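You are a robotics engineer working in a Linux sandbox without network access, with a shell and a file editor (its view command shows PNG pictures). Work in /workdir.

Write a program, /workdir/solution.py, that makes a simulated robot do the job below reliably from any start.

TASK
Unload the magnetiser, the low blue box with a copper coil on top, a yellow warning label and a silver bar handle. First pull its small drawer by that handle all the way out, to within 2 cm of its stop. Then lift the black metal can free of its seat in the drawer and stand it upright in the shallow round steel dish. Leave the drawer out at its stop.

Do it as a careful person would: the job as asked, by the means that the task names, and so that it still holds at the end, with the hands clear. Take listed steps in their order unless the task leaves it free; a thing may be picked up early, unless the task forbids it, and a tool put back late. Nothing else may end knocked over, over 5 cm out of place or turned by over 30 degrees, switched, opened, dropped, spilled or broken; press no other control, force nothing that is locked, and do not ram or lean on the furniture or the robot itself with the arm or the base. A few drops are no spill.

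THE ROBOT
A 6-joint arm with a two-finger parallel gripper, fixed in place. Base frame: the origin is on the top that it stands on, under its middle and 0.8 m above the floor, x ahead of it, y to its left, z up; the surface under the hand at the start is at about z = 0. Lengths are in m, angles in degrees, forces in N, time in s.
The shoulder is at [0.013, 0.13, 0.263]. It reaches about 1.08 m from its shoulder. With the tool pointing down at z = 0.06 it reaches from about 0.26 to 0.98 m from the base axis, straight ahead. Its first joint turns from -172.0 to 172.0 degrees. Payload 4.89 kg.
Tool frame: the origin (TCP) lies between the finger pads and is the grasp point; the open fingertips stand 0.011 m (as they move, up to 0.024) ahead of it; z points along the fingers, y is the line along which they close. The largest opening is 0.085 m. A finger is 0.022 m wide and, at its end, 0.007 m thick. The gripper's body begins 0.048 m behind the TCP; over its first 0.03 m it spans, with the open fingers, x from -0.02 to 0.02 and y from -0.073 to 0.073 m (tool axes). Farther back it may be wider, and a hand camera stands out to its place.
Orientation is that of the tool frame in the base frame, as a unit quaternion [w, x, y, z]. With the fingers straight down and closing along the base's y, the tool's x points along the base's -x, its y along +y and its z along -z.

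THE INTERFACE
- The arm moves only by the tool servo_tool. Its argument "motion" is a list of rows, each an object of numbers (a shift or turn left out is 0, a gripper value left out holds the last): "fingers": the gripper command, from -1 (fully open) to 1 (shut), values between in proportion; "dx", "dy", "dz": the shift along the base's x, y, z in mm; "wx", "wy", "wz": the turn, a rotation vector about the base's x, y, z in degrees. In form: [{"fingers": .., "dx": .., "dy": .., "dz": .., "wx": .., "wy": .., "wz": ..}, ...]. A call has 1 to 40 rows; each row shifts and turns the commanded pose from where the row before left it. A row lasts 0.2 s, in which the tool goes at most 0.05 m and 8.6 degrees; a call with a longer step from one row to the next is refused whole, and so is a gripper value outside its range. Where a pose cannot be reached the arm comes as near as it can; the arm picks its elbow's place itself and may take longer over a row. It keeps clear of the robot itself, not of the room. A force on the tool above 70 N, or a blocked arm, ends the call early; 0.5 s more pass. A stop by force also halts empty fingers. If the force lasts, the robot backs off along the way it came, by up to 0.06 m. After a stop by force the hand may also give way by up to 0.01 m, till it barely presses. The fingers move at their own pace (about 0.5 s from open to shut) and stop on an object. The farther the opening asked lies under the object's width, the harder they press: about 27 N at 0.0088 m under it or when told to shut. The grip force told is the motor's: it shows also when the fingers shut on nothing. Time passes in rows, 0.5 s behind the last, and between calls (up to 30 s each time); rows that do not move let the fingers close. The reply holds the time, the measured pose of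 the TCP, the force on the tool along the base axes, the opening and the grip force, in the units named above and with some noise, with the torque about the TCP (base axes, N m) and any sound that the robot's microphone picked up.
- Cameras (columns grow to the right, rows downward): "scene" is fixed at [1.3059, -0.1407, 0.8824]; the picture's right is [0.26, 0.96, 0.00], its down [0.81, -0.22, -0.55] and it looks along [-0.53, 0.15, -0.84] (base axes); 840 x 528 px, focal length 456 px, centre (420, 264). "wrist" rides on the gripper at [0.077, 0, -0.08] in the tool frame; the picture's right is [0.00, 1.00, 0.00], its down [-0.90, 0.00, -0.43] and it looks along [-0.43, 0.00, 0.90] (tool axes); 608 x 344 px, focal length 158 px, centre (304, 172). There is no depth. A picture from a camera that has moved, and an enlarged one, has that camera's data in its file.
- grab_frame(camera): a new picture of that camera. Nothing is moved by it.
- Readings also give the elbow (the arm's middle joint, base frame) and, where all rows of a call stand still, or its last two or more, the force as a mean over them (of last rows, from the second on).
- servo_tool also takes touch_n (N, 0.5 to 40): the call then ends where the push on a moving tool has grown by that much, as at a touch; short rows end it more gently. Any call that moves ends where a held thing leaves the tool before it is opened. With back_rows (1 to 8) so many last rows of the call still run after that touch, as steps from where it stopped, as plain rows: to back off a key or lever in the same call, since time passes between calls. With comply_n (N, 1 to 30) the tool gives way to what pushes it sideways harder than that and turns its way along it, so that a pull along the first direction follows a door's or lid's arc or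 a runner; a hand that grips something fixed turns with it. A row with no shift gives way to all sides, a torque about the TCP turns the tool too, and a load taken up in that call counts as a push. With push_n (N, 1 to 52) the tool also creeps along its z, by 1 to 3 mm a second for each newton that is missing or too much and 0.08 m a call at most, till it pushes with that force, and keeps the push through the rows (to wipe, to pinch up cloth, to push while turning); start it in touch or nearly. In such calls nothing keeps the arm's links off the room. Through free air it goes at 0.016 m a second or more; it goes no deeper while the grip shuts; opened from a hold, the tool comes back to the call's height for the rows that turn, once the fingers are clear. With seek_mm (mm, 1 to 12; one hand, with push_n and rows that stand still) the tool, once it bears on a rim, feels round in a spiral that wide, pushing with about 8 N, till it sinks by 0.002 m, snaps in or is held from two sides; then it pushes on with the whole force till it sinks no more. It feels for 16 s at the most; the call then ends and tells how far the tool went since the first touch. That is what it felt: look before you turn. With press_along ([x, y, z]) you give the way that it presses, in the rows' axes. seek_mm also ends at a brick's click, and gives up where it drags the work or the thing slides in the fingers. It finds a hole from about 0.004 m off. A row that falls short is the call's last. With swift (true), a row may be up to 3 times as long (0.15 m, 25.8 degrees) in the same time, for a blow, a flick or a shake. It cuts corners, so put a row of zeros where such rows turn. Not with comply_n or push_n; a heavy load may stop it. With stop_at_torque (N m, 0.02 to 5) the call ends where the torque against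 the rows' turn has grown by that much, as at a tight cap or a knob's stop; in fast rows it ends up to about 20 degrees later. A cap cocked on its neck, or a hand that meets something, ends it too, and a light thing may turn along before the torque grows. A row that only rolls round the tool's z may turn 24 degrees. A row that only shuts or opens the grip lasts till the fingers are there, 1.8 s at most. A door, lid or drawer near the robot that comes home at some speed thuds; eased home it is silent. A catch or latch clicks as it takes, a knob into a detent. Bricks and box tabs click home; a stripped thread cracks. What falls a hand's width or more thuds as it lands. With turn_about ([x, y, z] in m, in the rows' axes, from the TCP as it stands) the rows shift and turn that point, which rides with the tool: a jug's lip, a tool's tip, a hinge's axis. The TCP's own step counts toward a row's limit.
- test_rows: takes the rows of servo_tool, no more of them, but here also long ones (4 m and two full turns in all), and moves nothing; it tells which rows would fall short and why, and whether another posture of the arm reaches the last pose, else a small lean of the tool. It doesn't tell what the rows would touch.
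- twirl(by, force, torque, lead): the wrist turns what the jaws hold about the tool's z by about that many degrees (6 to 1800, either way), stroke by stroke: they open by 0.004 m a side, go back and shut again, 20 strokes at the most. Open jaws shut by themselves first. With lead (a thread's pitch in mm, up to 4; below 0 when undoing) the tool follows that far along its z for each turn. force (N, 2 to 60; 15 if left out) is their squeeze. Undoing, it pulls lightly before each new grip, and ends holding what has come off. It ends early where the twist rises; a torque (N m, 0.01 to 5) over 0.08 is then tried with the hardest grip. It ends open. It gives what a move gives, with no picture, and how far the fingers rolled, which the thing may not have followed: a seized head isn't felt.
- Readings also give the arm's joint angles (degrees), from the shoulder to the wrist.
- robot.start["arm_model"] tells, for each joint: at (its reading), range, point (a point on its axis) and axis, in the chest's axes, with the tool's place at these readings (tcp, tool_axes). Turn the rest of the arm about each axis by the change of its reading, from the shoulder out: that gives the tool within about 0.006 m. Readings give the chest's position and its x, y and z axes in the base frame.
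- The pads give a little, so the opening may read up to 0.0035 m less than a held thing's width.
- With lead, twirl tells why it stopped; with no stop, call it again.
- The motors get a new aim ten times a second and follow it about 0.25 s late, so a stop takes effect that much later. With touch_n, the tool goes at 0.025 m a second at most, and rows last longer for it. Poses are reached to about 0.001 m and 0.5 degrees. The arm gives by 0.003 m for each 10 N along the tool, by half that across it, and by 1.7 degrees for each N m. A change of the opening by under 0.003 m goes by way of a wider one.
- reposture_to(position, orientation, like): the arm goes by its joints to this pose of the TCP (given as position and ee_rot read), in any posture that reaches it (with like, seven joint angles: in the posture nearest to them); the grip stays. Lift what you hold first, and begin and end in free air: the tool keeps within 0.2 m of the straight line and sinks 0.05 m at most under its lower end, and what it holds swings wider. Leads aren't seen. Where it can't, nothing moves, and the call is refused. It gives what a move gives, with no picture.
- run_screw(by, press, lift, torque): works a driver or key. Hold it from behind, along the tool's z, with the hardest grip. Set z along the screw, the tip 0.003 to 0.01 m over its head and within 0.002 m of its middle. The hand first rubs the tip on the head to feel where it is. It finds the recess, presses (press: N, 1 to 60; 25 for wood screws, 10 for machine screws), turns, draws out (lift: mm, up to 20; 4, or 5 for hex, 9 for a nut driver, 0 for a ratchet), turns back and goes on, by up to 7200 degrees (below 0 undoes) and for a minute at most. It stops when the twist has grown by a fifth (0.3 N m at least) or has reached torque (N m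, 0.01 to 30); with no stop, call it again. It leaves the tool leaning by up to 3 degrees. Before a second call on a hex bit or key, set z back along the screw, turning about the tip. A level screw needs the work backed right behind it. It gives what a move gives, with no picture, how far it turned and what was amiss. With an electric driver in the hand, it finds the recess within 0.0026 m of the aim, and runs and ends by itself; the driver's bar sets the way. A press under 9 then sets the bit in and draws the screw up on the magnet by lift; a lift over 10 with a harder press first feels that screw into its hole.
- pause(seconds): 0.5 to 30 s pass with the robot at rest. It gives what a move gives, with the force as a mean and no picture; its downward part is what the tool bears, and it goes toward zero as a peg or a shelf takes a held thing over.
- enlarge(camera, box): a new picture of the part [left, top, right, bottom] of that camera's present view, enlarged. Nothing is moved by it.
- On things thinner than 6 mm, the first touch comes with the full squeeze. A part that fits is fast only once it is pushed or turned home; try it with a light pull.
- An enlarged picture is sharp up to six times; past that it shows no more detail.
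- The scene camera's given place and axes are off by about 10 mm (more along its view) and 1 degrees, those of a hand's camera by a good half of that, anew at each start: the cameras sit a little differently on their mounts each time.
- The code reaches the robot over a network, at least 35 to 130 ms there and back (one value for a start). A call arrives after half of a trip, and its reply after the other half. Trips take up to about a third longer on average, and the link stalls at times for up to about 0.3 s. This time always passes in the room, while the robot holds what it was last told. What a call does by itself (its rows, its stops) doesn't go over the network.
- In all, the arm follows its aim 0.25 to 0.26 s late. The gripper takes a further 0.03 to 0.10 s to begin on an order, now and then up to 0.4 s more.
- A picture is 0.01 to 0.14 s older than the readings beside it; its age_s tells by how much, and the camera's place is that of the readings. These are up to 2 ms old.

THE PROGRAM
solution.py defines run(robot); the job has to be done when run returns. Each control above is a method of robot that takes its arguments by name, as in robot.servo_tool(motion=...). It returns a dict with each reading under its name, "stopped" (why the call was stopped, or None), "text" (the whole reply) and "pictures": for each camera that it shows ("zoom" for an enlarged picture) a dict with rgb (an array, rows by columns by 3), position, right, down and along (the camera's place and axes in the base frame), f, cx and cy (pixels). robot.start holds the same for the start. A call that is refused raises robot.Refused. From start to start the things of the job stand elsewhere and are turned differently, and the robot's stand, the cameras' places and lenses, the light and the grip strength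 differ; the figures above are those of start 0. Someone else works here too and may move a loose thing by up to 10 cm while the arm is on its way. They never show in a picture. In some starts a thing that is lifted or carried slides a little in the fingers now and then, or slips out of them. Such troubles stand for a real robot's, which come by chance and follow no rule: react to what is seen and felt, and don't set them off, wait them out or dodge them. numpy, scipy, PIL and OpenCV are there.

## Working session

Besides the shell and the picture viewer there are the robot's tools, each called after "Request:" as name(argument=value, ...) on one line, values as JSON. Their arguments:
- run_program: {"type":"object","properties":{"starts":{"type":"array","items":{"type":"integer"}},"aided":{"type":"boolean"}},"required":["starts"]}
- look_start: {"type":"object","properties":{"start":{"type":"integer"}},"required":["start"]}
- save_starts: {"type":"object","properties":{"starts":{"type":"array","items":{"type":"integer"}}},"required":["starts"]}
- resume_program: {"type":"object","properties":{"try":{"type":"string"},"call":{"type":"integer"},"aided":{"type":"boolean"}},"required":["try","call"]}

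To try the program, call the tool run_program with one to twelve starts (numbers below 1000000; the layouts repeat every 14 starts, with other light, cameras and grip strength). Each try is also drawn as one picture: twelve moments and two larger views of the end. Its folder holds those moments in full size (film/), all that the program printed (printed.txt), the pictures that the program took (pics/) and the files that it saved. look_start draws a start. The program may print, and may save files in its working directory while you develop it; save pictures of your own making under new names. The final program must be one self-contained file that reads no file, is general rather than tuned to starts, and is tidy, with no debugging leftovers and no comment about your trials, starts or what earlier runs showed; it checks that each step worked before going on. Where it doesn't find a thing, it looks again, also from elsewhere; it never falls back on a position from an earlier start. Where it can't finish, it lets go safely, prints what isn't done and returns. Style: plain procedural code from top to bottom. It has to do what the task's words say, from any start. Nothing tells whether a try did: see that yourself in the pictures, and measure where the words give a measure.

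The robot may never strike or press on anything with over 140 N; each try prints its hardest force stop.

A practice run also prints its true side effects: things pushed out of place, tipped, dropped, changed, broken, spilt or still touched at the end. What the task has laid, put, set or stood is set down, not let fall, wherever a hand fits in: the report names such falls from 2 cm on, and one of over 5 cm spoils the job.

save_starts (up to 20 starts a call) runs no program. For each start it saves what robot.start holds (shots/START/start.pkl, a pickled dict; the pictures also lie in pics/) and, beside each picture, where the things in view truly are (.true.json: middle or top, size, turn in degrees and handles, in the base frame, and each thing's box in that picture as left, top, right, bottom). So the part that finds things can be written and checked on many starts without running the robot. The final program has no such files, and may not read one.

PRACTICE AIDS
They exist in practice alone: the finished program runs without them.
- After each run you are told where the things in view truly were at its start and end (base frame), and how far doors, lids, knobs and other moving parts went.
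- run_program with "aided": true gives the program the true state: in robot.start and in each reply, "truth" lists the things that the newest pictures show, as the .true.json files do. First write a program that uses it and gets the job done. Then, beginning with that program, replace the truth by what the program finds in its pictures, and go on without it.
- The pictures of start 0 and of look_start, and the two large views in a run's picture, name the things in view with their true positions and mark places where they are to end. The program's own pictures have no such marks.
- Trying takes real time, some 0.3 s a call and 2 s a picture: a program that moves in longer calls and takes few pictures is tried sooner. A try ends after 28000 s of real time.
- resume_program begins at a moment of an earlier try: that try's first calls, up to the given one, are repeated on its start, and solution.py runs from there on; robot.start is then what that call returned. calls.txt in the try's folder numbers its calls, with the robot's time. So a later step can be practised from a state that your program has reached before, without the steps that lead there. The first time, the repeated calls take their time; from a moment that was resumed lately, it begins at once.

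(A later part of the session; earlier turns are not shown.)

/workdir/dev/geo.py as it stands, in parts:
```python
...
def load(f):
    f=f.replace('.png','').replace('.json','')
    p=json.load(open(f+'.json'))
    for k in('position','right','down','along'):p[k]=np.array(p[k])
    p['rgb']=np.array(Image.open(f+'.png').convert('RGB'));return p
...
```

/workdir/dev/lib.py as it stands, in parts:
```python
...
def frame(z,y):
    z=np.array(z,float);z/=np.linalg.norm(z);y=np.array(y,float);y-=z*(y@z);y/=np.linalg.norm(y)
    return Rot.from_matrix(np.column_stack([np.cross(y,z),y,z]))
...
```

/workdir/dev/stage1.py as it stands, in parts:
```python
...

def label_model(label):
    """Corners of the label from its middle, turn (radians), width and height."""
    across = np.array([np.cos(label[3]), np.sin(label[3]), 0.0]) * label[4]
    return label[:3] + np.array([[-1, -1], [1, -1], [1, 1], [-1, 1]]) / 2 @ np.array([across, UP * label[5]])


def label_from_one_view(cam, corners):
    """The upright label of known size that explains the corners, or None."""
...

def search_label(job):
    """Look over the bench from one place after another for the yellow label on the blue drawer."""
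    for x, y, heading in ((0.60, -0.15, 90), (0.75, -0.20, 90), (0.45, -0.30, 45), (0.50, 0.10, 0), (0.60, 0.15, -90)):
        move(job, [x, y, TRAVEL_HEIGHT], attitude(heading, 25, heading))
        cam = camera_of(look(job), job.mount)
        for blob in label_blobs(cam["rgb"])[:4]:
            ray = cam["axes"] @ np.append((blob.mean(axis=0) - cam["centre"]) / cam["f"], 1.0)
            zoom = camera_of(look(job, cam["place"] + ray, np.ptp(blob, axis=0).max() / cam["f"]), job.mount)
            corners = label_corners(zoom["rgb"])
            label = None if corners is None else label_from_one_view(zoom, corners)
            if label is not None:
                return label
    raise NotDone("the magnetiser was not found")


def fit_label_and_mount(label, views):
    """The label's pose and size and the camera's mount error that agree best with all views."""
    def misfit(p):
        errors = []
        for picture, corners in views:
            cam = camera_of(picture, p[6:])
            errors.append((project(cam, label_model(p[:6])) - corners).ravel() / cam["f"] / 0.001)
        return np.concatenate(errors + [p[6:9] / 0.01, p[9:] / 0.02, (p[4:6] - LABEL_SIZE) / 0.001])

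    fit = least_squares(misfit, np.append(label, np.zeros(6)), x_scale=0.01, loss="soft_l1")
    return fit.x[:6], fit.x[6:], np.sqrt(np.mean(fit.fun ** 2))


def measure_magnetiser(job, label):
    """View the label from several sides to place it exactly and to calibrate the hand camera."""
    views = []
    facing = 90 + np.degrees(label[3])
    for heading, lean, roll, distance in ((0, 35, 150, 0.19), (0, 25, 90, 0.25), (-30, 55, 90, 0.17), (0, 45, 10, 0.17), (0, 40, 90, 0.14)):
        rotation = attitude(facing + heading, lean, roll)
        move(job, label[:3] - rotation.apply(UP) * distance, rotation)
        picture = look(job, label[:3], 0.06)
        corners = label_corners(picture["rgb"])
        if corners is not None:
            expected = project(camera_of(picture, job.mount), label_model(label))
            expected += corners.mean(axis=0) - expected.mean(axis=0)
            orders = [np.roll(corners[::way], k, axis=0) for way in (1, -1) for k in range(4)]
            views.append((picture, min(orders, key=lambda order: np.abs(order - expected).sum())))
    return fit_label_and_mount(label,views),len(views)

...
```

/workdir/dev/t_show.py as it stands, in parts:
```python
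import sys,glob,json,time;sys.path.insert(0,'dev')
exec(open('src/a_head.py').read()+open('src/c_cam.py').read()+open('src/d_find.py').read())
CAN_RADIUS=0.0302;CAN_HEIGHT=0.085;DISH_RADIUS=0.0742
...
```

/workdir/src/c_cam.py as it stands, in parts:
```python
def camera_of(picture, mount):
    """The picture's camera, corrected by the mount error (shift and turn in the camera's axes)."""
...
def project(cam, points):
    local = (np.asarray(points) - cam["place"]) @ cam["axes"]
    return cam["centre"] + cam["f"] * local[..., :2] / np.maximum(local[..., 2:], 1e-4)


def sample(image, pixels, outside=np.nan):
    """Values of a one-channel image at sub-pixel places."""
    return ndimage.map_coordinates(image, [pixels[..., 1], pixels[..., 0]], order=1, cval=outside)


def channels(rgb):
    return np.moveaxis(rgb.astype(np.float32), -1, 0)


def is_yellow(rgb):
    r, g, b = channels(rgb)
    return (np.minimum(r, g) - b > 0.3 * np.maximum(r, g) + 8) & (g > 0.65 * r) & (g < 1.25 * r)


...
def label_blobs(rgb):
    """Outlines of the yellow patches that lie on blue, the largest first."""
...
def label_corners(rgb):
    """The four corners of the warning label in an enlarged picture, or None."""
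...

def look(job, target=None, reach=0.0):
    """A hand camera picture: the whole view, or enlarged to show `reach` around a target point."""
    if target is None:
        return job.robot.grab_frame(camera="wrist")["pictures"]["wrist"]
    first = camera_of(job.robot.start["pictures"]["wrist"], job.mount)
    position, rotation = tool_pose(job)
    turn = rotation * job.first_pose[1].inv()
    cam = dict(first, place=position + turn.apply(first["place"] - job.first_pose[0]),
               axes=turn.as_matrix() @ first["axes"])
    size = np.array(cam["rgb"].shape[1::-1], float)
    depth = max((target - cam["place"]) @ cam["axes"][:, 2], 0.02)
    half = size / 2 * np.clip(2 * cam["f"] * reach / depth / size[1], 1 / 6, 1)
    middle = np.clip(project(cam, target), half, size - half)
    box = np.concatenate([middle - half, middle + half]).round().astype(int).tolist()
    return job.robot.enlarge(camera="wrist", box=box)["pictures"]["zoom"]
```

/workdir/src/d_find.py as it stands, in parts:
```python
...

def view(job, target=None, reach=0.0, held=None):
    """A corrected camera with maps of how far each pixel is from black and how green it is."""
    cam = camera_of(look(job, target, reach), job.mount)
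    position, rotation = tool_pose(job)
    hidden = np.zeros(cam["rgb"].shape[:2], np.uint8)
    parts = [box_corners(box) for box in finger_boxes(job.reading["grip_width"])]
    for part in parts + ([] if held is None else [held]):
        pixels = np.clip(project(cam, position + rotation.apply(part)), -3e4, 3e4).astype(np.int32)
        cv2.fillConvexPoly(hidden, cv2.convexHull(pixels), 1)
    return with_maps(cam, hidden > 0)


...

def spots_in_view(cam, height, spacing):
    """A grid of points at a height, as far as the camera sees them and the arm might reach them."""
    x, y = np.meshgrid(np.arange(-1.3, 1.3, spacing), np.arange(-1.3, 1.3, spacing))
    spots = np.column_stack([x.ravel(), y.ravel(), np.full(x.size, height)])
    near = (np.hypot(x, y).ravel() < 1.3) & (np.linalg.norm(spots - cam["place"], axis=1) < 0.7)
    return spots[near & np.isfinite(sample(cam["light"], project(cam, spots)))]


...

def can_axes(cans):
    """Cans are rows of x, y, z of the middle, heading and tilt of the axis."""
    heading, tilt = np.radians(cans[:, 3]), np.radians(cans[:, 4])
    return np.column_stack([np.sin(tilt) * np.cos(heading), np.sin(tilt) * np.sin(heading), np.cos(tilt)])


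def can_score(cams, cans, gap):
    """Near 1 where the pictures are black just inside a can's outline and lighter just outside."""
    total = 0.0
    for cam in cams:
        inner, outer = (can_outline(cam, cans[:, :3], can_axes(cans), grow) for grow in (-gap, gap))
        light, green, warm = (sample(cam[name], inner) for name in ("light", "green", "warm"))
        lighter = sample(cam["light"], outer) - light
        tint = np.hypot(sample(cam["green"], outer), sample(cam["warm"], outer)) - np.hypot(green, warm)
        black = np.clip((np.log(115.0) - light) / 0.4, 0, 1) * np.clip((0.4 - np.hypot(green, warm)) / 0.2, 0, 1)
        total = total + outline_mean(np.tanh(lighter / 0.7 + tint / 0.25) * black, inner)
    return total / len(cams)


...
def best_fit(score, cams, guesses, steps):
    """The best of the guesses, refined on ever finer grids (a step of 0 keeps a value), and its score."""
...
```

```bash
cd /workdir; cat > src/a_head.py <<'E'
"""Unload the magnetiser: pull its drawer out to the stop, then stand the can in the steel dish.

Everything is found with the hand camera. The warning label gives the magnetiser's place and,
seen from several sides, the camera's mount error. Grasps and routes are chosen for clearance.
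Lengths are in m and angles in degrees. A pose is [x, y, z, heading, lean, side]: the tool points
down, leans toward its heading (camera on the low side) and tips sideways to the left.
"""
from itertools import product
from types import SimpleNamespace

import cv2
import numpy as np
from scipy import ndimage
from scipy.optimize import least_squares
from scipy.spatial.transform import Rotation as Rot

UP = np.array([0.0, 0.0, 1.0])
DOWNWARD = Rot.from_euler("y", 180, degrees=True)
OPENING = 0.085
TRAVEL_HEIGHT = 0.37

CAN_RADIUS, CAN_HEIGHT = 0.0302, 0.085
DISH_RADIUS, DISH_HEIGHT, DISH_FLOOR = 0.0742, 0.042, 0.014

# The magnetiser's own frame has its origin on the bench under the label of the shut drawer,
# x to the right as one faces it and y into the machine. A solid is a box (x, y, z ranges)
# grown sideways by a radius.
LABEL_SIZE, LABEL_HEIGHT = (0.070, 0.028), 0.1245
BAR = np.array([0.0, -0.036, 0.0725])
SEAT = np.array([0.0, 0.107, 0.030])
PLINTH = ((-0.11, 0.42), (-0.018, 0.27), (0.0, 0.012), 0.0)
TRAY = ((-0.069, 0.069), (0.009, 0.228), (0.018, 0.030), 0.0)
FIXED_SOLIDS = [
    PLINTH,
    ((-0.083, 0.083), (0.009, 0.22), (0.144, 0.156), 0.0),   # housing roof
    ((-0.083, -0.072), (0.009, 0.22), (0.0, 0.156), 0.0),    # housing walls
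    ((0.072, 0.083), (0.009, 0.22), (0.0, 0.156), 0.0),
    ((0.0, 0.0), (0.105, 0.105), (0.156, 0.23), 0.064),      # coil
    ((0.0, 0.15), (0.085, 0.135), (0.156, 0.21), 0.0),       # leads
    ((0.15, 0.39), (0.043, 0.26), (0.0, 0.278), 0.0),        # control box
    ((0.17, 0.365), (0.008, 0.043), (0.055, 0.175), 0.0),    # its knobs and buttons
]
DRAWER_SOLIDS = [
    TRAY,
    ((-0.083, 0.083), (0.0, 0.009), (0.014, 0.153), 0.0),    # front plate
    ((-0.046, 0.046), (-0.042, 0.0), (0.066, 0.079), 0.0),   # handle
]


class NotDone(Exception):
    """A step could not be finished."""


E
cat > src/b_geo.py <<'E'
# ---------------------------------------------------------------- poses, shapes and clearance

def rotation_of(poses):
    return Rot.from_euler("ZYX", np.asarray(poses)[..., 3:] * [1, -1, 1], degrees=True) * DOWNWARD


def pose_of(position, rotation):
    return np.append(position, (rotation * DOWNWARD.inv()).as_euler("ZYX", degrees=True) * [1, -1, 1])


def shifted(poses, shift):
    moved = np.array(poses, float)
    moved[..., :3] += shift
    return moved


def backed(poses, distance):
    """The poses drawn back along the tool."""
    return shifted(poses, -distance * rotation_of(poses).apply(UP))


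def along_path(waypoints, step, turn):
    """Poses along straight lines through the waypoints, at most `step` and about `turn` apart."""
    poses = [np.array(waypoints[0], float)]
    for start, end in zip(waypoints, waypoints[1:]):
        change = np.array(end) - start
        count = int(np.ceil(max(np.linalg.norm(change[:3]) / step, np.abs(change[3:]).sum() / turn)))
        poses += [start + change * k / count for k in range(1, count + 1)]
    return np.array(poses)


def from_machine(job, points, out=0.0):
    """Base coordinates of points of the magnetiser, or of its drawer drawn `out`."""
    return job.origin + Rot.from_euler("z", job.yaw, degrees=True).apply(np.asarray(points) - [0.0, out, 0.0])


def to_machine(job, points):
    return (points - job.origin) @ Rot.from_euler("z", job.yaw, degrees=True).as_matrix()


def finger_boxes(width):
    """Boxes (x, y, z ranges in the tool frame) round the fingers, their links and the palm."""
    inner, ahead = width / 2, 0.013 * (1 - (width / OPENING) ** 2)
    one_side = [((-0.011, 0.011), (inner, inner + 0.009), (-0.028 + ahead, 0.011 + ahead)),
                ((-0.017, 0.017), (inner - 0.004, inner + 0.032), (-0.048, -0.027 + ahead)),
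                ((-0.020, 0.020), (0.0, 0.058 + 0.4 * inner), (-0.098, -0.048))]
    return one_side + [(x, (-y[1], -y[0]), z) for x, y, z in one_side]


def box_corners(box):
    return np.array(list(product(*box)))


def box_surface(box, spacing):
    ticks = [np.linspace(low, high, int(np.ceil((high - low) / spacing)) + 1) for low, high in box]
    points = np.array(list(product(*ticks)))
    return points[np.isclose(points[..., None], np.array(box)).any(axis=(1, 2))]


def hand_points(width):
    """Points on the fingers, the gripper's housing, the camera and the plug opposite to it."""
    boxes = finger_boxes(width) + [((-0.030, 0.030), (-0.042, 0.042), (-0.105, -0.075)),
                                   ((0.062, 0.100), (-0.022, 0.022), (-0.122, -0.080)),
                                   ((0.035, 0.062), (-0.012, 0.012), (-0.127, -0.100)),
                                   ((-0.057, -0.035), (-0.018, 0.018), (-0.125, -0.085))]
    return np.vstack([box_surface(box, 0.01) for box in boxes])


def can_points(middle, axis, below=0.0):
    """Points on a can's wall, lengthened at its foot by `below`."""
    across = np.linalg.svd(axis[None])[2][1:]
    angle = np.linspace(0, 2 * np.pi, 20, endpoint=False)
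    ring = CAN_RADIUS * np.column_stack([np.cos(angle), np.sin(angle)]) @ across
    return np.vstack([middle + ring + h * axis for h in np.linspace(-CAN_HEIGHT / 2 - below, CAN_HEIGHT / 2, 10)])


def arm_measures(start):
    """The arm's dimensions, from the model that the robot gives of itself."""
    model = start["arm_model"]
    points, axes = np.array(model["point"]) + start["chest position"], np.array(model["axis"])
    tcp = np.array(model["tcp"]) + start["chest position"]
    return SimpleNamespace(shoulder=np.append(points[0, :2], points[1, 2]),
                           upper=np.linalg.norm(np.cross(points[3] - points[1], axes[1])),
                           fore=np.linalg.norm(np.cross(points[4] - points[3], axes[1])),
                           aside=(points[5] - points[0]) @ axes[1],
                           wrist=(points[5] - points[6]) @ axes[5],
                           tool=(tcp - points[5]) @ axes[6])


def arm_posture(arm, poses):
    """Whether the arm reaches each pose in its working posture, and balls that enclose it there."""
    axes = rotation_of(poses).as_matrix()
    x, z = axes[:, :, 0], axes[:, :, 2]
    hub = poses[:, :3] - arm.tool * z
    flat = (hub - arm.shoulder)[:, :2]
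    swing = np.arctan2(flat[:, 1], flat[:, 0]) - np.arcsin(np.minimum(arm.aside / np.linalg.norm(flat, axis=1), 1))
    left = np.column_stack([-np.sin(swing), np.cos(swing), 0 * swing])
    back = np.cross(left, z)
    bend = np.linalg.norm(back, axis=1)
    back /= np.maximum(bend, 1e-6)[:, None]
    roll = np.degrees(np.arctan2((np.cross(back, x) * z).sum(axis=1), (back * x).sum(axis=1)))
    wrist = hub + arm.wrist * back
    stretch = np.linalg.norm(wrist - arm.aside * left - arm.shoulder, axis=1)
    reached = (stretch < 0.99 * (arm.upper + arm.fore)) & (stretch > 0.25) & (np.abs(roll) < 168) & (bend > 0.4)
    balls = [(hub + d * z, 0.04) for d in (-0.03, 0.0, 0.03, 0.06, 0.09, 0.115)]
    balls += [(hub + d * back, 0.045) for d in (0.05, 0.1, 0.125)]
    balls += [(wrist - d * left, 0.05) for d in (0.05, 0.1, 0.15)]
    return reached, np.stack([centre for centre, _ in balls], axis=1), np.array([r for _, r in balls])


def solids_now(job):
    """Everything known to stand on the bench, in the magnetiser's frame."""
    solids = FIXED_SOLIDS + [(x, (y[0] - job.out, y[1] - job.out), z, r) for x, y, z, r in DRAWER_SOLIDS]
    if job.dish is not None:
        x, y, z = to_machine(job, job.dish)
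        solids.append(((x, x), (y, y), (0.0, z), DISH_RADIUS))
    return solids


def distance_to(solids, points):
    """How far points of the magnetiser's frame are from the solids and the bench (below 0: inside)."""
    px, py, pz = np.moveaxis(points.astype(np.float32), -1, 0)
    nearest = pz.copy()
    for x, y, z, radius in solids:
        dx, dy, dz = (np.maximum(np.float32(r[0]) - p, p - np.float32(r[1])) for r, p in ((x, px), (y, py), (z, pz)))
        flat = np.sqrt(np.maximum(dx, 0) ** 2 + np.maximum(dy, 0) ** 2) + np.minimum(np.maximum(dx, dy), 0) - radius
        outside = np.sqrt(np.maximum(flat, 0) ** 2 + np.maximum(dz, 0) ** 2)
        nearest = np.minimum(nearest, outside + np.minimum(np.maximum(flat, dz), 0))
    return nearest


def clearance(job, poses, points, solids):
    """Room round the arm and the points that ride with the tool, per pose; -1 out of reach."""
    reached, centres, radii = arm_posture(job.arm, poses)
    room = np.full(len(poses), -1.0)
    if reached.any():
        placed = poses[reached, None, :3] + points @ rotation_of(poses[reached]).as_matrix().transpose(0, 2, 1)
        room[reached] = np.minimum(distance_to(solids, to_machine(job, placed)).min(axis=1),
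                                   (distance_to(solids, to_machine(job, centres[reached])) - radii).min(axis=1))
    return room


E
cat > dev/t_plan.py <<'E'
import pickle,time
exec(open('src/a_head.py').read()+open('src/b_geo.py').read())
np.set_printoptions(precision=3,suppress=True,linewidth=220)
st=pickle.load(open('shots/0/start.pkl','rb'))
job=SimpleNamespace(arm=arm_measures(st),origin=np.array([0.66,0.138,0]),yaw=0.,out=0.17,dish=None)
print(job.arm,arm_measures(pickle.load(open('shots/9/start.pkl','rb'))),len(hand_points(0.08)))
H=np.arange(-165,166,15);Ls=np.arange(-50,51,10)
def table(c,z,w=0.08):
    P=np.array([[c[0],c[1],z,h,l,0] for l in Ls for h in H],float);pts=hand_points(w);S=solids_now(job)
    a=np.min([clearance(job,backed(P,d),pts,S) for d in(0,0.025,0.05,0.08)],axis=0)
    b=np.min([clearance(job,shifted(P,d*UP),pts,S) for d in(0,0.025,0.05,0.08)],axis=0)
    T=np.maximum(a,b).reshape(len(Ls),-1)
    print(c);print('    '+''.join(f'{h:5d}' for h in H))
    for l,r in zip(Ls,T):print(f'{l:4d}'+''.join('    x' if v==-1 else '    .' if v<0.002 else f'{v*1000:5.0f}' for v in r))
t=time.time()
for c in((0.66,0.075),(0.66,0.031),(0.669,0.119)):table(c,0.09)
for d in((0.816,-0.057),(1.08,0.027)):
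    job.dish=np.r_[d,0.042];table(d,0.075)
print(time.time()-t)
E
python3 dev/t_plan.py
```

```text
namespace(shoulder=array([0.06 , 0.   , 0.263]), upper=np.float64(0.4250745976547499), fore=np.float64(0.3919921835741295), aside=np.float64(0.13400548), wrist=np.float64(0.09995008000000001), tool=np.float64(0.24199395999999992)) namespace(shoulder=array([0.06 , 0.   , 0.263]), upper=np.float64(0.42497095912540006), fore=np.float64(0.3919382272650735), aside=np.float64(0.1340118), wrist=np.float64(0.10006646), tool=np.float64(0.24210000000000004)) 1086
(0.66, 0.075)
     -165 -150 -135 -120 -105  -90  -75  -60  -45  -30  -15    0   15   30   45   60   75   90  105  120  135  150  165
 -50    4    .    .    .    .    .    .    .    .    .    4    .    .    .    .    .    .    .    .    .    .    .    x
 -40    6    .    .    .    .    .    .    .    .    .    6    .    .    .    .    .    .    .    .    .    .    .    x
 -30    3    5    4    .    .    .    .    .    4    5    3    .    .    .    .    .    .    .    .    .    .    .    x
 -20    .    7   14   16   12   14   12   16   14    7    .    .    .    .    .    .    .    .    .    .    .    .    x
 -10    .    3   12   23   17   20   17   23   12    3    .    .    .    .    .    8    8    8    8    8    .    .    x
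   0    .    .    6   13    .    4    .   13    6    .    .    .    .    .    6   17   17   17   17   17    6    .    x
  10    .    .    .    .    .    .    .    .    .    .    .    .    .    3    3    .    .    .    .    .    3    3    x
  20    .    .    .    .    .    .    .    .    .    .    .    .    .    7    .    .    .    .    .    .    .    7    x
  30    .    .    .    .    .    .    .    .    .    .    .    .    3    5    .    .    .    .    .    .    .    5    x
  40    .    .    .    .    .    .    .    .    .    .    .    .    6    .    .    .    .    .    .    .    .    .    x
  50    x    .    .    .    .    .    .    .    .    .    .    .    4    .    .    .    .    .    .    .    .    .    x
(0.66, 0.031)
     -165 -150 -135 -120 -105  -90  -75  -60  -45  -30  -15    0   15   30   45   60   75   90  105  120  135  150  165
 -50    .    .    .    .    .    .    .    .    .    .    .    .    .    .    .    .    .    .    .    .    6    .    x
 -40    .    .    .    .    .    .    .    .    .    .    .    .    .    .    2    .    .    .    .    .    5    .    x
 -30    .    .    .    .    .    .    .    .    .    .    .    .    .    .    .   15   10   10   10   15    .    .    x
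 -20    .    .    .    .    .    .    .    .    .    .    .    .    .    .    .   12   27   30   27   12    .    .    x
 -10    .    .    .    .    4   12    4    .    .    .    .    .    .    .    .    7   23   27   23    7    .    .    x
   0    .    .    .    .   16   21   16    .    .    .    .    .    .    .    .    .   16   17   16    .    .    .    x
  10    .    .    .    7    .    4    .    7    .    .    .    .    .    .    .    .    4   13    4    .    .    .    x
  20    .    .    .    .    .    .    .    .    .    .    .    .    .    .    .    .    .    .    .    .    .    .    x
  30    .    .    .    .    .    .    .    .    .    .    .    .    .    .    .    .    .    .    .    .    .    .    x
  40    .    .    .    .    .    .    .    .    .    .    .    .    .    .    .    .    .    .    .    .    .    .    x
  50    .    .    .    .    .    .    .    .    .    .    .    .    .    .    .    .    .    .    .    .    .    x    x
(0.669, 0.119)
     -165 -150 -135 -120 -105  -90  -75  -60  -45  -30  -15    0   15   30   45   60   75   90  105  120  135  150  165
 -50    .    .    .    .    4    3    4    .    .    .    .    .    .    .    .    .    .    .    .    .    .    .    .
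 -40    .    .    .    6   11   13   11    .    .    .    .    .    .    .    .    .    .    .    .    .    .    .    .
 -30    .    .    .    .    9   14    7    .    .    .    .    .    .    .    .    .    .    .    .    .    .    .    .
 -20    .    .    .    .    .    .    .    .    .    .    .    .    .    .    .    .    .    .    .    .    .    .    .
 -10    .    .    .    .    .    .    .    .    .    .    .    .    .    .    .    .    .    .    .    .    .    .    .
   0    .    .    .    .    .    .    .    .    .    .    .    .    .    .    .    .    .    3    .    .    .    .    .
  10    .    .    .    .    .    .    .    .    .    .    .    .    .    .    .    .    .   16    .    .    .    .    .
  20    .    .    .    .    .    .    .    .    .    .    .    .    .    .    .    .    7   12    2    .    .    .    x
  30    x    .    .    .    .    .    .    .    .    .    .    .    .    .    .    .    .    .    .    .    .    .    x
  40    x    .    .    .    .    .    .    .    .    .    .    .    .    .    .    .    .    .    .    .    .    .    x
  50    x    .    .    .    .    .    .    .    .    .    .    .    .    .    .    .    .    .    .    .    .    .    x
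(0.816, -0.057)
     -165 -150 -135 -120 -105  -90  -75  -60  -45  -30  -15    0   15   30   45   60   75   90  105  120  135  150  165
 -50    .    .    .    4   15   17   17   17    x    x    x    x    x    x   17   17    .    .    .    .    .    .    x
 -40    .    .    .    .   10   16   16   16   16    x    x    x    x   16   16   13    5    .    .    .    .    .    x
 -30    .    .    .    .    6   17   17   17   17   17   17   17   17   17   17   10    3    .    .    .    .    .    x
 -20    4    .    .    .    4   18   18   18   18   18   18   18   18   18   18    7    3    .    .    6    9    .    x
 -10   19   12    .    2    4   13   19   19   17   17   17   17   19   19   16    3    3    .   10   16   11    6    x
   0   21   21    8    4    4    5   21   21    7    2    2    4   21   21    8    4    4    5   21   21   21   20    x
  10   19   19   16    3    3    .   10   16    6    .    .    3   19   12    .    2    4   13   19   19   19   19    x
  20   18   18   18    7    3    .    .    6    9    .    .    3    4    .    .    .    4   18   18   18   18   18    x
  30   17   17   17   10    3    .    .    .    .    .    .    .    .    .    .    .    6   17   17   17   17    x    x
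  40    x   16   16   13    5    .    .    .    .    .    .    .    .    .    .    .   10   16   16   16   16    x    x
  50    x    x   17   17    .    .    .    .    .    .    .    .    .    .    .    4   15   17   17   17    x    x    x
(1.08, 0.027)
     -165 -150 -135 -120 -105  -90  -75  -60  -45  -30  -15    0   15   30   45   60   75   90  105  120  135  150  165
 -50   17   17   17    x    x    x    x    x    x    x    x    x    x    x    x    x    x    x    x    x    x    .    x
 -40   16   16    x    x    x    x    x    x    x    x    x    x    x    x    x    x    x    x    x    x    x    .    x
 -30   17    x    x    x    x    x    x    x    x    x    x    x    x    x    x    x    x    x    x    x    x    x    x
 -20    x    x    x    x    x    x    x    x    x    x    x    x    x    x    x    x    x    x    x    x    x    x    x
 -10    x    x    x    x    x    x    x    x    x    x    x    x    x    x    x    x    x    x    x    x    x    x    x
   0    x    x    x    x    x    x    x    x    x    x    x    x    x    x    x    x    x    x    x    x    x    x    x
  10    x    x    x    x    x    x    x    x    x    x    x    x    x    x    x    x    x    x    x    x    x    x    x
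  20    x    x    x    x    x    x    x    x    x    x    x    x    x    x    x    x    x    x    x    x    x    x    x
  30    x    x    x    x    x    x    x    x    x    x   17   17   17    x    x    x    x    x    x    x    x    x    x
  40    x    x    x    x    x    x    x    x    x    .   16   16   16   16    x    x    x    x    x    x    x    x    x
  50    x    x    x    x    x    x    x    x    x    .   17   17   17   17   17    x    x    x    x    x    x    x    x
2.720845937728882
```

```bash
cd /workdir; cat > src/b_move.py <<'E'
# ---------------------------------------------------------------- moving

def tool_pose(job):
    w, x, y, z = job.reading["ee_rot"]
    return pose_of(job.reading["position"], Rot.from_quat([x, y, z, w]))


def move(job, waypoints, step=0.04, touch=None):
    """Go through the waypoints, `step` per row. True if nothing stopped the tool on its way."""
    poses = along_path([tool_pose(job)] + list(waypoints), step, min(7.5, 250 * step))
    rotations = rotation_of(poses)
    turns = (rotations[1:] * rotations[:-1].inv()).as_rotvec(degrees=True)
    rows = [dict(zip(("dx", "dy", "dz", "wx", "wy", "wz"), values))
            for values in np.hstack([np.diff(poses[:, :3], axis=0) * 1000, turns]).tolist()] + [{}, {}]
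    options = {"touch_n": touch} if touch else {}
    for first in range(0, len(rows), 40):
        job.reading = job.robot.servo_tool(motion=rows[first:first + 40], **options)
        if job.reading["stopped"]:
            return False
    return True


def set_fingers(job, width):
    """Ask for an opening (0 grips) and return the one that is reached."""
    job.reading = job.robot.servo_tool(motion=[{"fingers": 1.0 - 2.0 * width / OPENING}, {}])
    return job.reading["grip_width"]


def find_route(job, start, goal, points, solids):
    """Waypoints of the lowest route that keeps clear of the solids, or None."""
    ends = clearance(job, np.array([start, goal]), points, solids)
    if ends[1] < 0:
        return None
    best, best_spare = None, -0.008
    for rise, raised, turned in product((0.0, 0.03, 0.06, 0.1, 0.15, 0.2, 0.26), ((1, 1, 1), (1, 1, 0), (0, 1, 1)),
                                        ((0, 0.5, 1), (0, 0, 1), (0, 0, 0), (1, 1, 1), (0, 1, 1))):
        height = max(start[2], goal[2]) + rise
        way = np.array([start, start, start, (start + goal) / 2, goal, goal, goal])
        way[1:6, 2] = np.where(np.repeat(raised, (2, 1, 2)), height, way[1:6, 2])
        way[2:5, 3:] = start[3:] + np.outer(turned, goal[3:] - start[3:])
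        poses = along_path(way, 0.015, 7.5)
        from_ends = np.linalg.norm(poses[:, None, :3] - [start[:3], goal[:3]], axis=2)
        needed = np.minimum(0.02, (np.maximum(ends, -0.005) - 0.002 + 0.1 * from_ends).min(axis=1))
        if height > TRAVEL_HEIGHT + 0.05 or not arm_posture(job.arm, poses)[0][1:].all():
            continue
        room = clearance(job, poses, points, solids)
        spare = (room - needed)[1:].min(initial=0.0)
        if spare > best_spare and room[1:].min(initial=1.0) > min(ends.min(), 0.005) - 0.002:
            best, best_spare = way[1:], spare
            if spare >= 0:
                break
    return best


def travel(job, goal):
    """Go to a pose by a clear route. False if there is none or the tool was stopped on it."""
    points, solids = hand_points(job.reading["grip_width"]), solids_now(job)
    if job.held is not None:
        points = np.vstack([points, job.held])
    elif job.can is not None:
        solids += can_solids(job, job.can)
    route = find_route(job, tool_pose(job), np.array(goal, float), points, solids)
    return route is not None and move(job, route, 0.04 if job.held is None else 0.025)


E
python3 - <<'E'
s=open('src/c_cam.py').read()
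i=s.index('def look(');j=s.index('def is_yellow(')
look='''def look(job, target=None, reach=0.0):
    """A hand camera picture: the whole view, or enlarged to show `reach` around a target point."""
    if target is None:
        return job.robot.grab_frame(camera="wrist")["pictures"]["wrist"]
    first, pose = camera_of(job.robot.start["pictures"]["wrist"], job.mount), tool_pose(job)
    turn = rotation_of(pose) * rotation_of(job.first_pose).inv()
    cam = dict(first, place=pose[:3] + turn.apply(first["place"] - job.first_pose[:3]),
               axes=turn.as_matrix() @ first["axes"])
    size = np.array(cam["rgb"].shape[1::-1], float)
    depth = max((target - cam["place"]) @ cam["axes"][:, 2], 0.02)
    half = size / 2 * np.clip(2 * cam["f"] * reach / depth / size[1], 1 / 6, 1)
    middle = np.clip(project(cam, target), half, size - half)
    box = np.concatenate([middle - half, middle + half]).round().astype(int).tolist()
    return job.robot.enlarge(camera="wrist", box=box)["pictures"]["zoom"]


# ---------------------------------------------------------------- finding the magnetiser

'''
s='# ---------------------------------------------------------------- pictures\n\n'+s[:j]+look+s[j:i]
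t=open('dev/stage1.py').read()
s+=t[t.index('def label_model'):t.index('def search_label')]
s+='''def search_label(job):
    """Look over the bench from one place after another for the yellow label on the blue drawer."""
    move(job, [shifted(tool_pose(job), UP * max(TRAVEL_HEIGHT - tool_pose(job)[2], 0.001))])
    for x, y, lean, side in ((0.60, -0.15, 0, 25), (0.75, -0.20, 0, 25), (0.45, -0.30, 15, 20),
                             (0.50, 0.10, 20, 0), (0.60, 0.15, 0, -25)):
        move(job, [[x, y, TRAVEL_HEIGHT, 0, lean, side]])
        cam = camera_of(look(job), job.mount)
        for blob in label_blobs(cam["rgb"])[:4]:
            ray = cam["axes"] @ np.append((blob.mean(axis=0) - cam["centre"]) / cam["f"], 1.0)
            zoom = camera_of(look(job, cam["place"] + ray, np.ptp(blob, axis=0).max() / cam["f"]), job.mount)
            corners = label_corners(zoom["rgb"])
            label = None if corners is None else label_from_one_view(zoom, corners)
            if label is not None:
                return label
    return None


'''
s+=t[t.index('def fit_label_and_mount'):t.index('def measure_magnetiser')]
s+='''def place_magnetiser(job, label):
    job.origin, job.yaw = label[:3] - UP * LABEL_HEIGHT, np.degrees(label[3])


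def locate_magnetiser(job):
    """View the label from several sides to place the machine and to calibrate the hand camera."""
    for _ in range(2):
        label = search_label(job)
        if label is None:
            continue
        place_magnetiser(job, label)
        views = []
        for heading, lean, side, distance in ((-65, -31, 17, 0.19), (0, 0, 25, 0.25), (-30, 0, 55, 0.17),
                                              (83, 44, 10, 0.17), (0, 0, 40, 0.14)):
            if not travel(job, backed(np.append(label[:3], [job.yaw + heading, lean, side]), distance)):
                continue
            picture = look(job, label[:3], 0.06)
            corners = label_corners(picture["rgb"])
            if corners is not None:
                expected = project(camera_of(picture, job.mount), label_model(label))
                expected += corners.mean(axis=0) - expected.mean(axis=0)
                orders = [np.roll(corners[::way], k, axis=0) for way in (1, -1) for k in range(4)]
                views.append((picture, min(orders, key=lambda order: np.abs(order - expected).sum())))
        if len(views) >= 4:
            label, mount, misfit = fit_label_and_mount(label, views)
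            if misfit < 2.0:
                job.mount = mount
                place_magnetiser(job, label)
                return
    raise NotDone("the magnetiser was not found")


def measure_drawer(job):
    """How far the drawer stands out, by its label."""
    label = from_machine(job, UP * LABEL_HEIGHT, job.out)
    for heading, side, distance in ((0, 35, 0.17), (25, 45, 0.21), (-20, 25, 0.26)):
        if travel(job, backed(np.append(label, [job.yaw + heading, 0, side]), distance)):
            cam = camera_of(look(job, label, 0.5 * distance), job.mount)
            corners = label_corners(cam["rgb"])
            seen = None if corners is None else label_from_one_view(cam, corners)
            if seen is not None:
                sight = to_machine(job, seen[:3]) - to_machine(job, cam["place"])
                eye = to_machine(job, cam["place"])
                return -(eye[1] + sight[1] * (LABEL_HEIGHT - eye[2]) / sight[2])
    raise NotDone("the drawer's label is out of sight")


'''
open('src/c_cam.py','w').write(s)

s=open('src/d_find.py').read()
s=s[:s.index('def view(')]+'''def view(job, target=None, reach=0.0):
    """A corrected camera with maps of lightness and tint, blank where the hand and its load are."""
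    cam = camera_of(look(job, target, reach), job.mount)
    pose = tool_pose(job)
    hidden = np.zeros(cam["rgb"].shape[:2], np.uint8)
    parts = [box_corners(box) for box in finger_boxes(job.reading["grip_width"])]
    for part in parts + ([] if job.held is None else [job.held]):
        pixels = np.clip(project(cam, pose[:3] + rotation_of(pose).apply(part)), -3e4, 3e4).astype(np.int32)
        cv2.fillConvexPoly(hidden, cv2.convexHull(pixels), 1)
    smooth = channels(cv2.GaussianBlur(cam["rgb"] / job.grey, (0, 0), 0.8))
    r, g, b = np.log(np.where(hidden, np.nan, smooth) + 12.0)
    return dict(cam, light=np.maximum(np.maximum(r, g), b), green=g - (r + b) / 2, warm=r - b)


'''+s[s.index('def spots_in_view'):]
ax=s[s.index('def can_axes'):s.index('def can_score')]
s=s.replace(ax,'')
s+='''

def dish_in_view(job, guess=None):
    """The middle of the dish's rim as seen from where the hand is, or None."""
    height = job.origin[2] + DISH_HEIGHT
    cam = view(job)
    spots = spots_in_view(cam, height, 0.008)
    if guess is not None:
        spots = spots[np.linalg.norm(spots - guess, axis=1) < 0.16]
    dish, score = best_fit(dish_score, [cam], spots, (0.004, 0.004, 0))
    if score < 0.25:
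        return None
    cam = view(job, dish, 0.11)
    dish, score = best_fit(dish_score, [cam], dish[None], (0.004, 0.004, 0))
    note('dish', dish, score)
    if score < 0.42:
        return None
    if job.held is None and job.can is None:
        pixels = project(cam, dish + box_surface(((-0.04, 0.04), (-0.04, 0.04), (0.0, 0.0)), 0.005))
        steel = np.array([np.nanmedian(sample(channel, pixels)) for channel in channels(cam["rgb"])])
        job.grey = np.clip(np.nan_to_num(steel / steel.mean(), nan=1.0), 0.8, 1.2)
    return dish


def bench_lookouts(job):
    """Poses from which the hand camera sees the bench in front of the machines."""
    return [np.append(from_machine(job, [x, y, 0.30]), [job.yaw + heading, lean, 0.0])
            for x, y, heading, lean in ((0.21, -0.17, 0, 10), (0.31, -0.15, 0, 20), (0.10, -0.28, 20, 10),
                                        (-0.08, -0.22, 0, 0), (0.25, -0.30, 60, 15), (0.05, -0.12, -90, 0))]


def locate_dish(job):
    for pose in bench_lookouts(job):
        dish = dish_in_view(job) if travel(job, pose) else None
        if dish is not None:
            job.dish = dish
            return
    raise NotDone("the steel dish was not found")


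def ground_under(job, points):
    """Height of what a thing would rest on at these places: bench, plinth, tray or dish."""
    local = to_machine(job, points)
    height = np.zeros(len(points))
    for (x, y, z, _), out in ((PLINTH, 0.0), (TRAY, job.out)):
        over = (x[0] < local[:, 0]) & (local[:, 0] < x[1]) & (y[0] < local[:, 1] + out) & (local[:, 1] + out < y[1])
        height[over] = z[1]
    height[np.linalg.norm((points - job.dish)[:, :2], axis=1) < DISH_RADIUS - 0.02] = DISH_FLOOR
    return job.origin[2] + height


def can_in_view(job, cam):
    """The standing can that best explains a picture, and its score."""
    spots = spots_in_view(cam, job.origin[2] + 0.06, 0.007)
    spots[:, 2] = ground_under(job, spots) + CAN_HEIGHT / 2
    spots = spots[distance_to(solids_now(job)[:-1], to_machine(job, spots)) > CAN_RADIUS - 0.01]
    spots = spots[sample(cam["light"], project(cam, spots)) < np.log(100.0)]
    return best_fit(can_score, [cam], np.column_stack([spots, np.zeros((len(spots), 2))]), (0.004, 0.004, 0, 0, 0))


def can_lookouts(job, place):
    """Poses from which the hand camera sees a place aslant from above."""
    return [np.append(place[:2], [job.origin[2] + height, job.yaw + heading, lean, 0.0])
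            - np.append(back * np.array([np.cos(np.radians(job.yaw + heading)), np.sin(np.radians(job.yaw + heading))]), np.zeros(4))
            for height, heading, lean, back in ((0.25, 0, 20, 0.04), (0.20, 8, 35, 0.09), (0.27, 45, 15, 0.06), (0.27, -10, 20, 0.14))]


def locate_can(job, place):
    """Find the can, first near a place, then anywhere on the bench, and confirm it from a second side."""
    job.can = None
    for number, pose in enumerate(can_lookouts(job, place)[:2] + bench_lookouts(job)):
        if not travel(job, pose):
            continue
        first = view(job, place, 0.12) if number == 0 else view(job)
        can, score = can_in_view(job, first)
        note('can1', can, score)
        if score < 0.3:
            continue
        job.can, cams = can, [first]
        for other in can_lookouts(job, can):
            if np.linalg.norm(other[:3] - pose[:3]) > 0.04 and travel(job, other):
                cams.append(view(job, can[:3], 0.09))
                break
        can, score = best_fit(can_score, cams, can[None], (0.003, 0.003, 0, 0, 0))
        note('can2', can, score, len(cams))
        if len(cams) == 2 and score > 0.42:
            job.can = can
            return
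        job.can = None
    raise NotDone("the can was not found")


'''
open('src/d_find.py','w').write(s)
s=open('src/b_geo.py').read()
s=s.replace('def can_points',ax+'def can_points')
s=s.replace('def distance_to','''def can_solids(job, can):
    """Solids that cover a can at rest."""
    axis = can_axes(can[None])[0]
    middles = to_machine(job, can[:3] + np.outer([-0.025, 0.0, 0.025], axis))
    return [((x, x), (y, y), (0.0, z + (0.018 if axis[2] > 0.9 else CAN_RADIUS)), CAN_RADIUS + 0.003)
            for x, y, z in middles]


def distance_to''')
open('src/b_geo.py','w').write(s)
E
cat > src/e_job.py <<'E'
# ---------------------------------------------------------------- the drawer

def holds_bar(job):
    return 0.005 < job.reading["grip_width"] < 0.016


def pull_to_stop(job):
    """With the bar in hand, pull until the drawer stops and try the stop with a firmer pull."""
    outward = from_machine(job, [0.0, -1.0, 0.0]) - job.origin
    start = tool_pose(job)
    if move(job, [shifted(start, 0.26 * outward)], 0.005, touch=12):
        return False
    for _ in range(4):
        before = tool_pose(job)
        stopped = not move(job, [shifted(before, 0.06 * outward)], 0.003, touch=16)
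        if not holds_bar(job):
            return False
        if stopped and (tool_pose(job) - before)[:3] @ outward < 0.003:
            return True
    return False


def open_drawer(job):
    for _ in range(3):
        grasp = backed(np.append(from_machine(job, BAR, job.out), [job.yaw, 0, 35]), 0.002)
        set_fingers(job, 0.028)
        if not travel(job, backed(grasp, 0.06)):
            raise NotDone("there is no clear way to the drawer's handle")
        at_stop = False
        if move(job, [grasp], 0.005, touch=8):
            set_fingers(job, 0.0)
            at_stop = holds_bar(job) and pull_to_stop(job)
            pulled = job.out + to_machine(job, grasp[:3])[1] - to_machine(job, tool_pose(job)[:3])[1]
            job.out = pulled if holds_bar(job) else job.out
            set_fingers(job, 0.028)
        move(job, [backed(tool_pose(job), 0.07)], 0.02)
        seen = measure_drawer(job)
        note('drawer', at_stop, job.out, seen)
        if at_stop and abs(seen - job.out) < 0.006 and seen > 0.05:
            return
        job.out = seen
    raise NotDone("the drawer is not out at its stop")


# ---------------------------------------------------------------- the can

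def room_to_enter(job, poses, width, solids):
    """Per pose, the room on the better way in (along the tool or from above), and where it begins."""
    points = hand_points(width)
    room = np.tile(clearance(job, poses, points, solids), (2, 1))
    entries = np.array([backed(poses, 0.07), shifted(poses, 0.07 * UP)])
    for way, part in product(range(2), (0.25, 0.5, 0.75, 1.0)):
        open_yet = room[way] > 0.002
        if open_yet.any():
            between = (poses + part * (entries[way] - poses))[open_yet]
            room[way, open_yet] = np.minimum(room[way, open_yet], clearance(job, between, points, solids))
    return room.max(axis=0), entries[room.argmax(axis=0), np.arange(len(poses))]


def grasp_options(job):
    """Grasps across the can below its open end: poses, ways in, room, and the lean and depth on the can."""
    can = job.can
    headings = np.arange(-172.5, 180, 7.5) if can[4] < 10 else (can[3] + np.array([0.0, 180.0])) % 360 - 180
    heading, lean, depth = np.array(list(product(headings, np.arange(-50, 51, 5), (0.030, 0.022)))).T
    places = can[:3] + np.outer(CAN_HEIGHT / 2 - depth, can_axes(can[None])[0])
    poses = np.column_stack([places, heading, lean - can[4] * np.cos(np.radians(heading - can[3])), 0 * lean])
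    room, entries = room_to_enter(job, poses, CAN_OPENING, solids_now(job))
    keep = (room > 0.003) & (np.abs(poses[:, 4]) < 60)
    return SimpleNamespace(poses=poses[keep], entries=entries[keep], room=room[keep], lean=lean[keep], depth=depth[keep])


def release_options(job, spots, lean, depth):
    """Poses that stand the can, held at that lean and depth, on the spots; their ways out and their merit."""
    poses = np.array([np.append(spot + UP * (CAN_HEIGHT - depth), [heading, lean, 0.0])
                      for spot in spots for heading in np.arange(-172.5, 180, 7.5)])
    room, exits = room_to_enter(job, poses, CAN_OPENING, solids_now(job))
    room = np.minimum(room, clearance(job, shifted(poses, HOVER * UP), hand_points(2 * CAN_RADIUS), solids_now(job)))
    merit = np.minimum(room, 0.015) - 0.25 * np.linalg.norm(poses[:, :2] - spots[0][:2], axis=1)
    return poses, exits, np.where(room > 0.006, merit, -np.inf)


def dish_spots(job):
    """Where the can may stand in the dish: in the middle, or a little toward the robot."""
    inward = np.append((job.arm.shoulder - job.dish)[:2], 0.0)
    floor = job.dish + UP * (DISH_FLOOR - DISH_HEIGHT)
    return [floor + d * inward / np.linalg.norm(inward) for d in (0.0, 0.01, 0.018)]


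def bench_spots(job):
    """Free places before the control box where the can may stand while the hand takes a new hold."""
    spots = from_machine(job, list(product((0.21, 0.26, 0.31), (-0.10, -0.15))))
    free = [spot for spot in spots if np.linalg.norm((spot - job.dish)[:2]) > DISH_RADIUS + CAN_RADIUS + 0.025]
    return free[:2]


def choose_grasp(job, options, spots, least_room):
    """The index of the roomiest grasp from which the can can be stood on one of the spots, or None."""
    best, best_merit = None, -np.inf
    usable = options.room > least_room
    for lean, depth in sorted(set(zip(options.lean[usable], options.depth[usable]))):
        mine = np.flatnonzero(usable & (options.lean == lean) & (options.depth == depth))
        own = 1.5 * np.minimum(options.room[mine], 0.016) + 0.3 * depth
        if not spots or own.max() + 0.015 < best_merit:
            continue
        poses, _, merit = release_options(job, spots, lean, depth)
        total = own[:, None] + merit - 2e-5 * np.abs(options.poses[mine, 3, None] - poses[:, 3])
        if total.max() > best_merit:
            best, best_merit = mine[total.max(axis=1).argmax()], total.max()
    return best


def holds_can(job):
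    return abs(job.reading["grip_width"] - 2 * CAN_RADIUS) < 0.007


def lift_clear(job):
    """Lift the can off its seat, then on upward by the way with the most room."""
    off_seat = shifted(tool_pose(job), 0.012 * UP)
    points = np.vstack([hand_points(2 * CAN_RADIUS), job.held])
    ways = []
    for aside in ([0, 0, 0], [0, -0.012, 0], [0, 0.012, 0], [0.015, 0, 0], [-0.015, 0, 0]):
        clear = shifted(off_seat, from_machine(job, aside) - job.origin)
        ways += [[off_seat, clear, shifted(clear, 0.04 * UP)], [off_seat, clear, shifted(backed(clear, 0.03), 0.02 * UP)]]
    rooms = [clearance(job, along_path(way, 0.008, 5), points, solids_now(job)) for way in ways]
    merits = [room.min() + 0.5 * min(room[-1], 0.02) - 1e-4 * k for k, room in enumerate(rooms)]
    return move(job, ways[np.argmax(merits)], 0.005, touch=15)


def pick_can(job, grasp, entry):
    """Take the can and lift it. False if it was not where it had been seen or is not in the fingers."""
    set_fingers(job, CAN_OPENING)
    if not travel(job, entry):
        return False
    cam = view(job, job.can[:3], 0.12)
    there = can_score([cam], job.can[None], 0.004)[0]
    can, score = can_in_view(job, cam)
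    note('recheck', there, can, score)
    if score > there + 0.2 and np.linalg.norm((can - job.can)[:2]) > 0.008:
        return False
    reached = move(job, [grasp], 0.004, touch=6)
    if reached:
        set_fingers(job, 0.0)
    note('grip', reached, job.reading['grip_width'])
    if not (reached and holds_can(job)):
        set_fingers(job, CAN_OPENING)
        move(job, [entry], 0.01)
        return False
    to_tool = rotation_of(grasp).inv()
    middle, axis = to_tool.apply(job.can[:3] - grasp[:3]), to_tool.apply(can_axes(job.can[None])[0])
    job.held, job.can = can_points(middle, axis), None
    lifted = lift_clear(job)
    job.held = can_points(middle, axis, below=0.015)
    note('lifted', lifted, job.reading['grip_width'], job.reading.get('mean force'))
    return holds_can(job)


def choose_release(job, spots, lean, depth):
    """The best pose to stand the held can on one of the spots and the way out of it, or None."""
    if not spots:
        return None
    poses, exits, merit = release_options(job, spots, lean, depth)
    best = np.argmax(merit - 2e-5 * np.abs(poses[:, 3] - tool_pose(job)[3]))
    return (poses[best], exits[best]) if np.isfinite(merit[best]) else None


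def watch_dish(job, hover):
    """With the can in hand, look for the dish from above it or, if the can hides it, from beside."""
    forward = np.array([np.cos(np.radians(hover[3])), np.sin(np.radians(hover[3])), 0.0])
    for shift in (0 * UP, 0.08 * forward + 0.03 * UP, 0.14 * forward + 0.07 * UP, -0.1 * forward + 0.1 * UP):
        dish = dish_in_view(job, job.dish) if travel(job, shifted(hover, shift)) else None
        if dish is not None or not holds_can(job):
            return dish
    return None


def set_down(job, release, way_out):
    """Lower the can until it stands, let go and draw the hand back. Returns where it stands."""
    touched = not move(job, [shifted(release, -0.012 * UP)], 0.004, touch=3.5)
    note('setdown', touched, tool_pose(job) - release, job.reading['stopped'])
    spot = tool_pose(job)[:3]
    set_fingers(job, CAN_OPENING)
    job.held = None
    move(job, [tool_pose(job) + way_out - release], 0.015)
    return spot


def carry_can(job, lean, depth, to_dish):
    """Bring the held can to the dish, or to a spot for a new hold. Returns where it was left."""
    for _ in range(5):
        plan = choose_release(job, dish_spots(job), lean, depth) if to_dish else None
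        to_dish = plan is not None
        plan = plan or choose_release(job, bench_spots(job), lean, depth)
        if plan is None:
            raise NotDone("there is no place within reach to stand the can")
        hover = shifted(plan[0], HOVER * UP)
        note('release', to_dish, plan[0])
        dish = watch_dish(job, hover) if to_dish else job.dish
        if not holds_can(job):
            break
        if dish is None:
            to_dish = False
            continue
        moved, job.dish = np.linalg.norm(dish - job.dish), dish
        if moved < 0.006 and travel(job, hover):
            return set_down(job, *plan)
        if not holds_can(job):
            break
    else:
        raise NotDone("the can could not be brought over the dish")
    return after_slip(job)


def after_slip(job):
    """The can has left the fingers: rise clear of it. Returns where to look for it."""
    pose = tool_pose(job)
    note('SLIP', pose, job.reading['stopped'])
    job.held = None
    move(job, [shifted(pose, 0.06 * UP)], 0.02, touch=10)
    set_fingers(job, CAN_OPENING)
    job.reading = job.robot.pause(seconds=2.0)
    return np.append(pose[:2], job.origin[2] + 0.05)


def stands_in_dish(job):
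    return job.can[4] < 10 and np.linalg.norm((job.can[:3] - job.dish)[:2]) < 0.036


def unload_can(job):
    place = from_machine(job, SEAT + UP * CAN_HEIGHT / 2, job.out)
    for _ in range(7):
        locate_dish(job)
        locate_can(job, place)
        if stands_in_dish(job):
            return
        options = grasp_options(job)
        for to_dish, least_room in ((True, 0.007), (False, 0.007), (True, 0.003), (False, 0.003)):
            choice = choose_grasp(job, options, dish_spots(job) if to_dish else bench_spots(job), least_room)
            if choice is not None:
                break
        else:
            raise NotDone("there is no room to grasp the can")
        note('grasp', to_dish, options.poses[choice], options.entries[choice], options.room[choice], options.depth[choice])
        place = job.can[:3]
        if pick_can(job, options.poses[choice], options.entries[choice]):
            place = carry_can(job, options.lean[choice], options.depth[choice], to_dish)
            place[2] = job.origin[2] + 0.05
            job.can = np.append(place, [0.0, 0.0])
        elif job.held is not None:
            place = after_slip(job)
    raise NotDone("the can does not stand in the dish")


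def stand_clear(job):
    """Put down whatever is still held and take the open hand up out of the way."""
    if job.held is not None and holds_can(job):
        move(job, [shifted(tool_pose(job), -tool_pose(job)[2] * UP)], 0.004, touch=3.5)
        set_fingers(job, CAN_OPENING)
        move(job, [backed(tool_pose(job), 0.07)], 0.015, touch=10)
    job.held = None
    if job.origin is not None:
        travel(job, np.append(from_machine(job, [0.05, -0.25, 0.33]), [job.yaw, 0, 0]))
    set_fingers(job, OPENING)


def run(robot):
    job = SimpleNamespace(robot=robot, reading=robot.start, arm=arm_measures(robot.start), mount=np.zeros(6),
                          grey=np.ones(3), origin=None, yaw=0.0, out=0.0, dish=None, can=None, held=None)
    job.first_pose = tool_pose(job)
    watch(job)
    try:
        locate_magnetiser(job)
        open_drawer(job)
        unload_can(job)
        seen = measure_drawer(job)
        note('drawer', job.out, seen)
        if seen < job.out - 0.005:
            job.out = seen
            open_drawer(job)
        print("Done: the drawer is out at its stop and the can stands in the dish.")
    except (NotDone, robot.Refused) as reason:
        print(f"Not done: {reason}.")
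    stand_clear(job)
E
sed -i 's/^CAN_RADIUS, CAN_HEIGHT = .*/&\nCAN_OPENING = 0.078\nHOVER = 0.07/' src/a_head.py
cat > src/z_debug.py <<'E'


DEBUG = {}
def watch(job):
    DEBUG['job'] = job; DEBUG['f'] = open('notes.txt', 'w')
def note(*a):
    job = DEBUG['job']
    np.set_printoptions(precision=4, suppress=True, linewidth=200)
    t = [(x['name'][:5], x['centre'], x.get('tilt')) for x in job.reading.get('truth', []) if x['name'] in ('magnet can', 'steel parts dish')]
    print(job.reading['time_s'], *[np.round(x, 4) if isinstance(x, (float, np.floating)) else x for x in a], t or '', file=DEBUG['f'], flush=True)
    if a[0] == 'drawer':
        np.savez('job.npz', mount=job.mount, origin=job.origin, yaw=job.yaw, out=job.out, grey=job.grey)
E
cat > dev/build.sh <<'E'
cd /workdir; cat src/a_head.py src/b_geo.py src/b_move.py src/c_cam.py src/d_find.py src/e_job.py src/z_debug.py > solution.py; python3 -m pyflakes solution.py 2>/dev/null; python3 -c "import ast;ast.parse(open('solution.py').read())"
E
bash dev/build.sh; python3 -c "
exec(open('solution.py').read())
for h,l,r in((90,35,150),(90,25,90),(60,55,90),(90,45,10),(90,40,90)):print(pose_of([0,0,0],Rot.from_euler('ZYZ',[h,180-l,r],degrees=True)).round())"
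```

```text
[  0.   0.   0. -55. -30.  19.]
[ 0.  0.  0.  0. -0. 25.]
[  0.   0.   0. -30.  -0.  55.]
[ 0.  0.  0. 76. 44. 10.]
[ 0.  0.  0.  0. -0. 40.]
```

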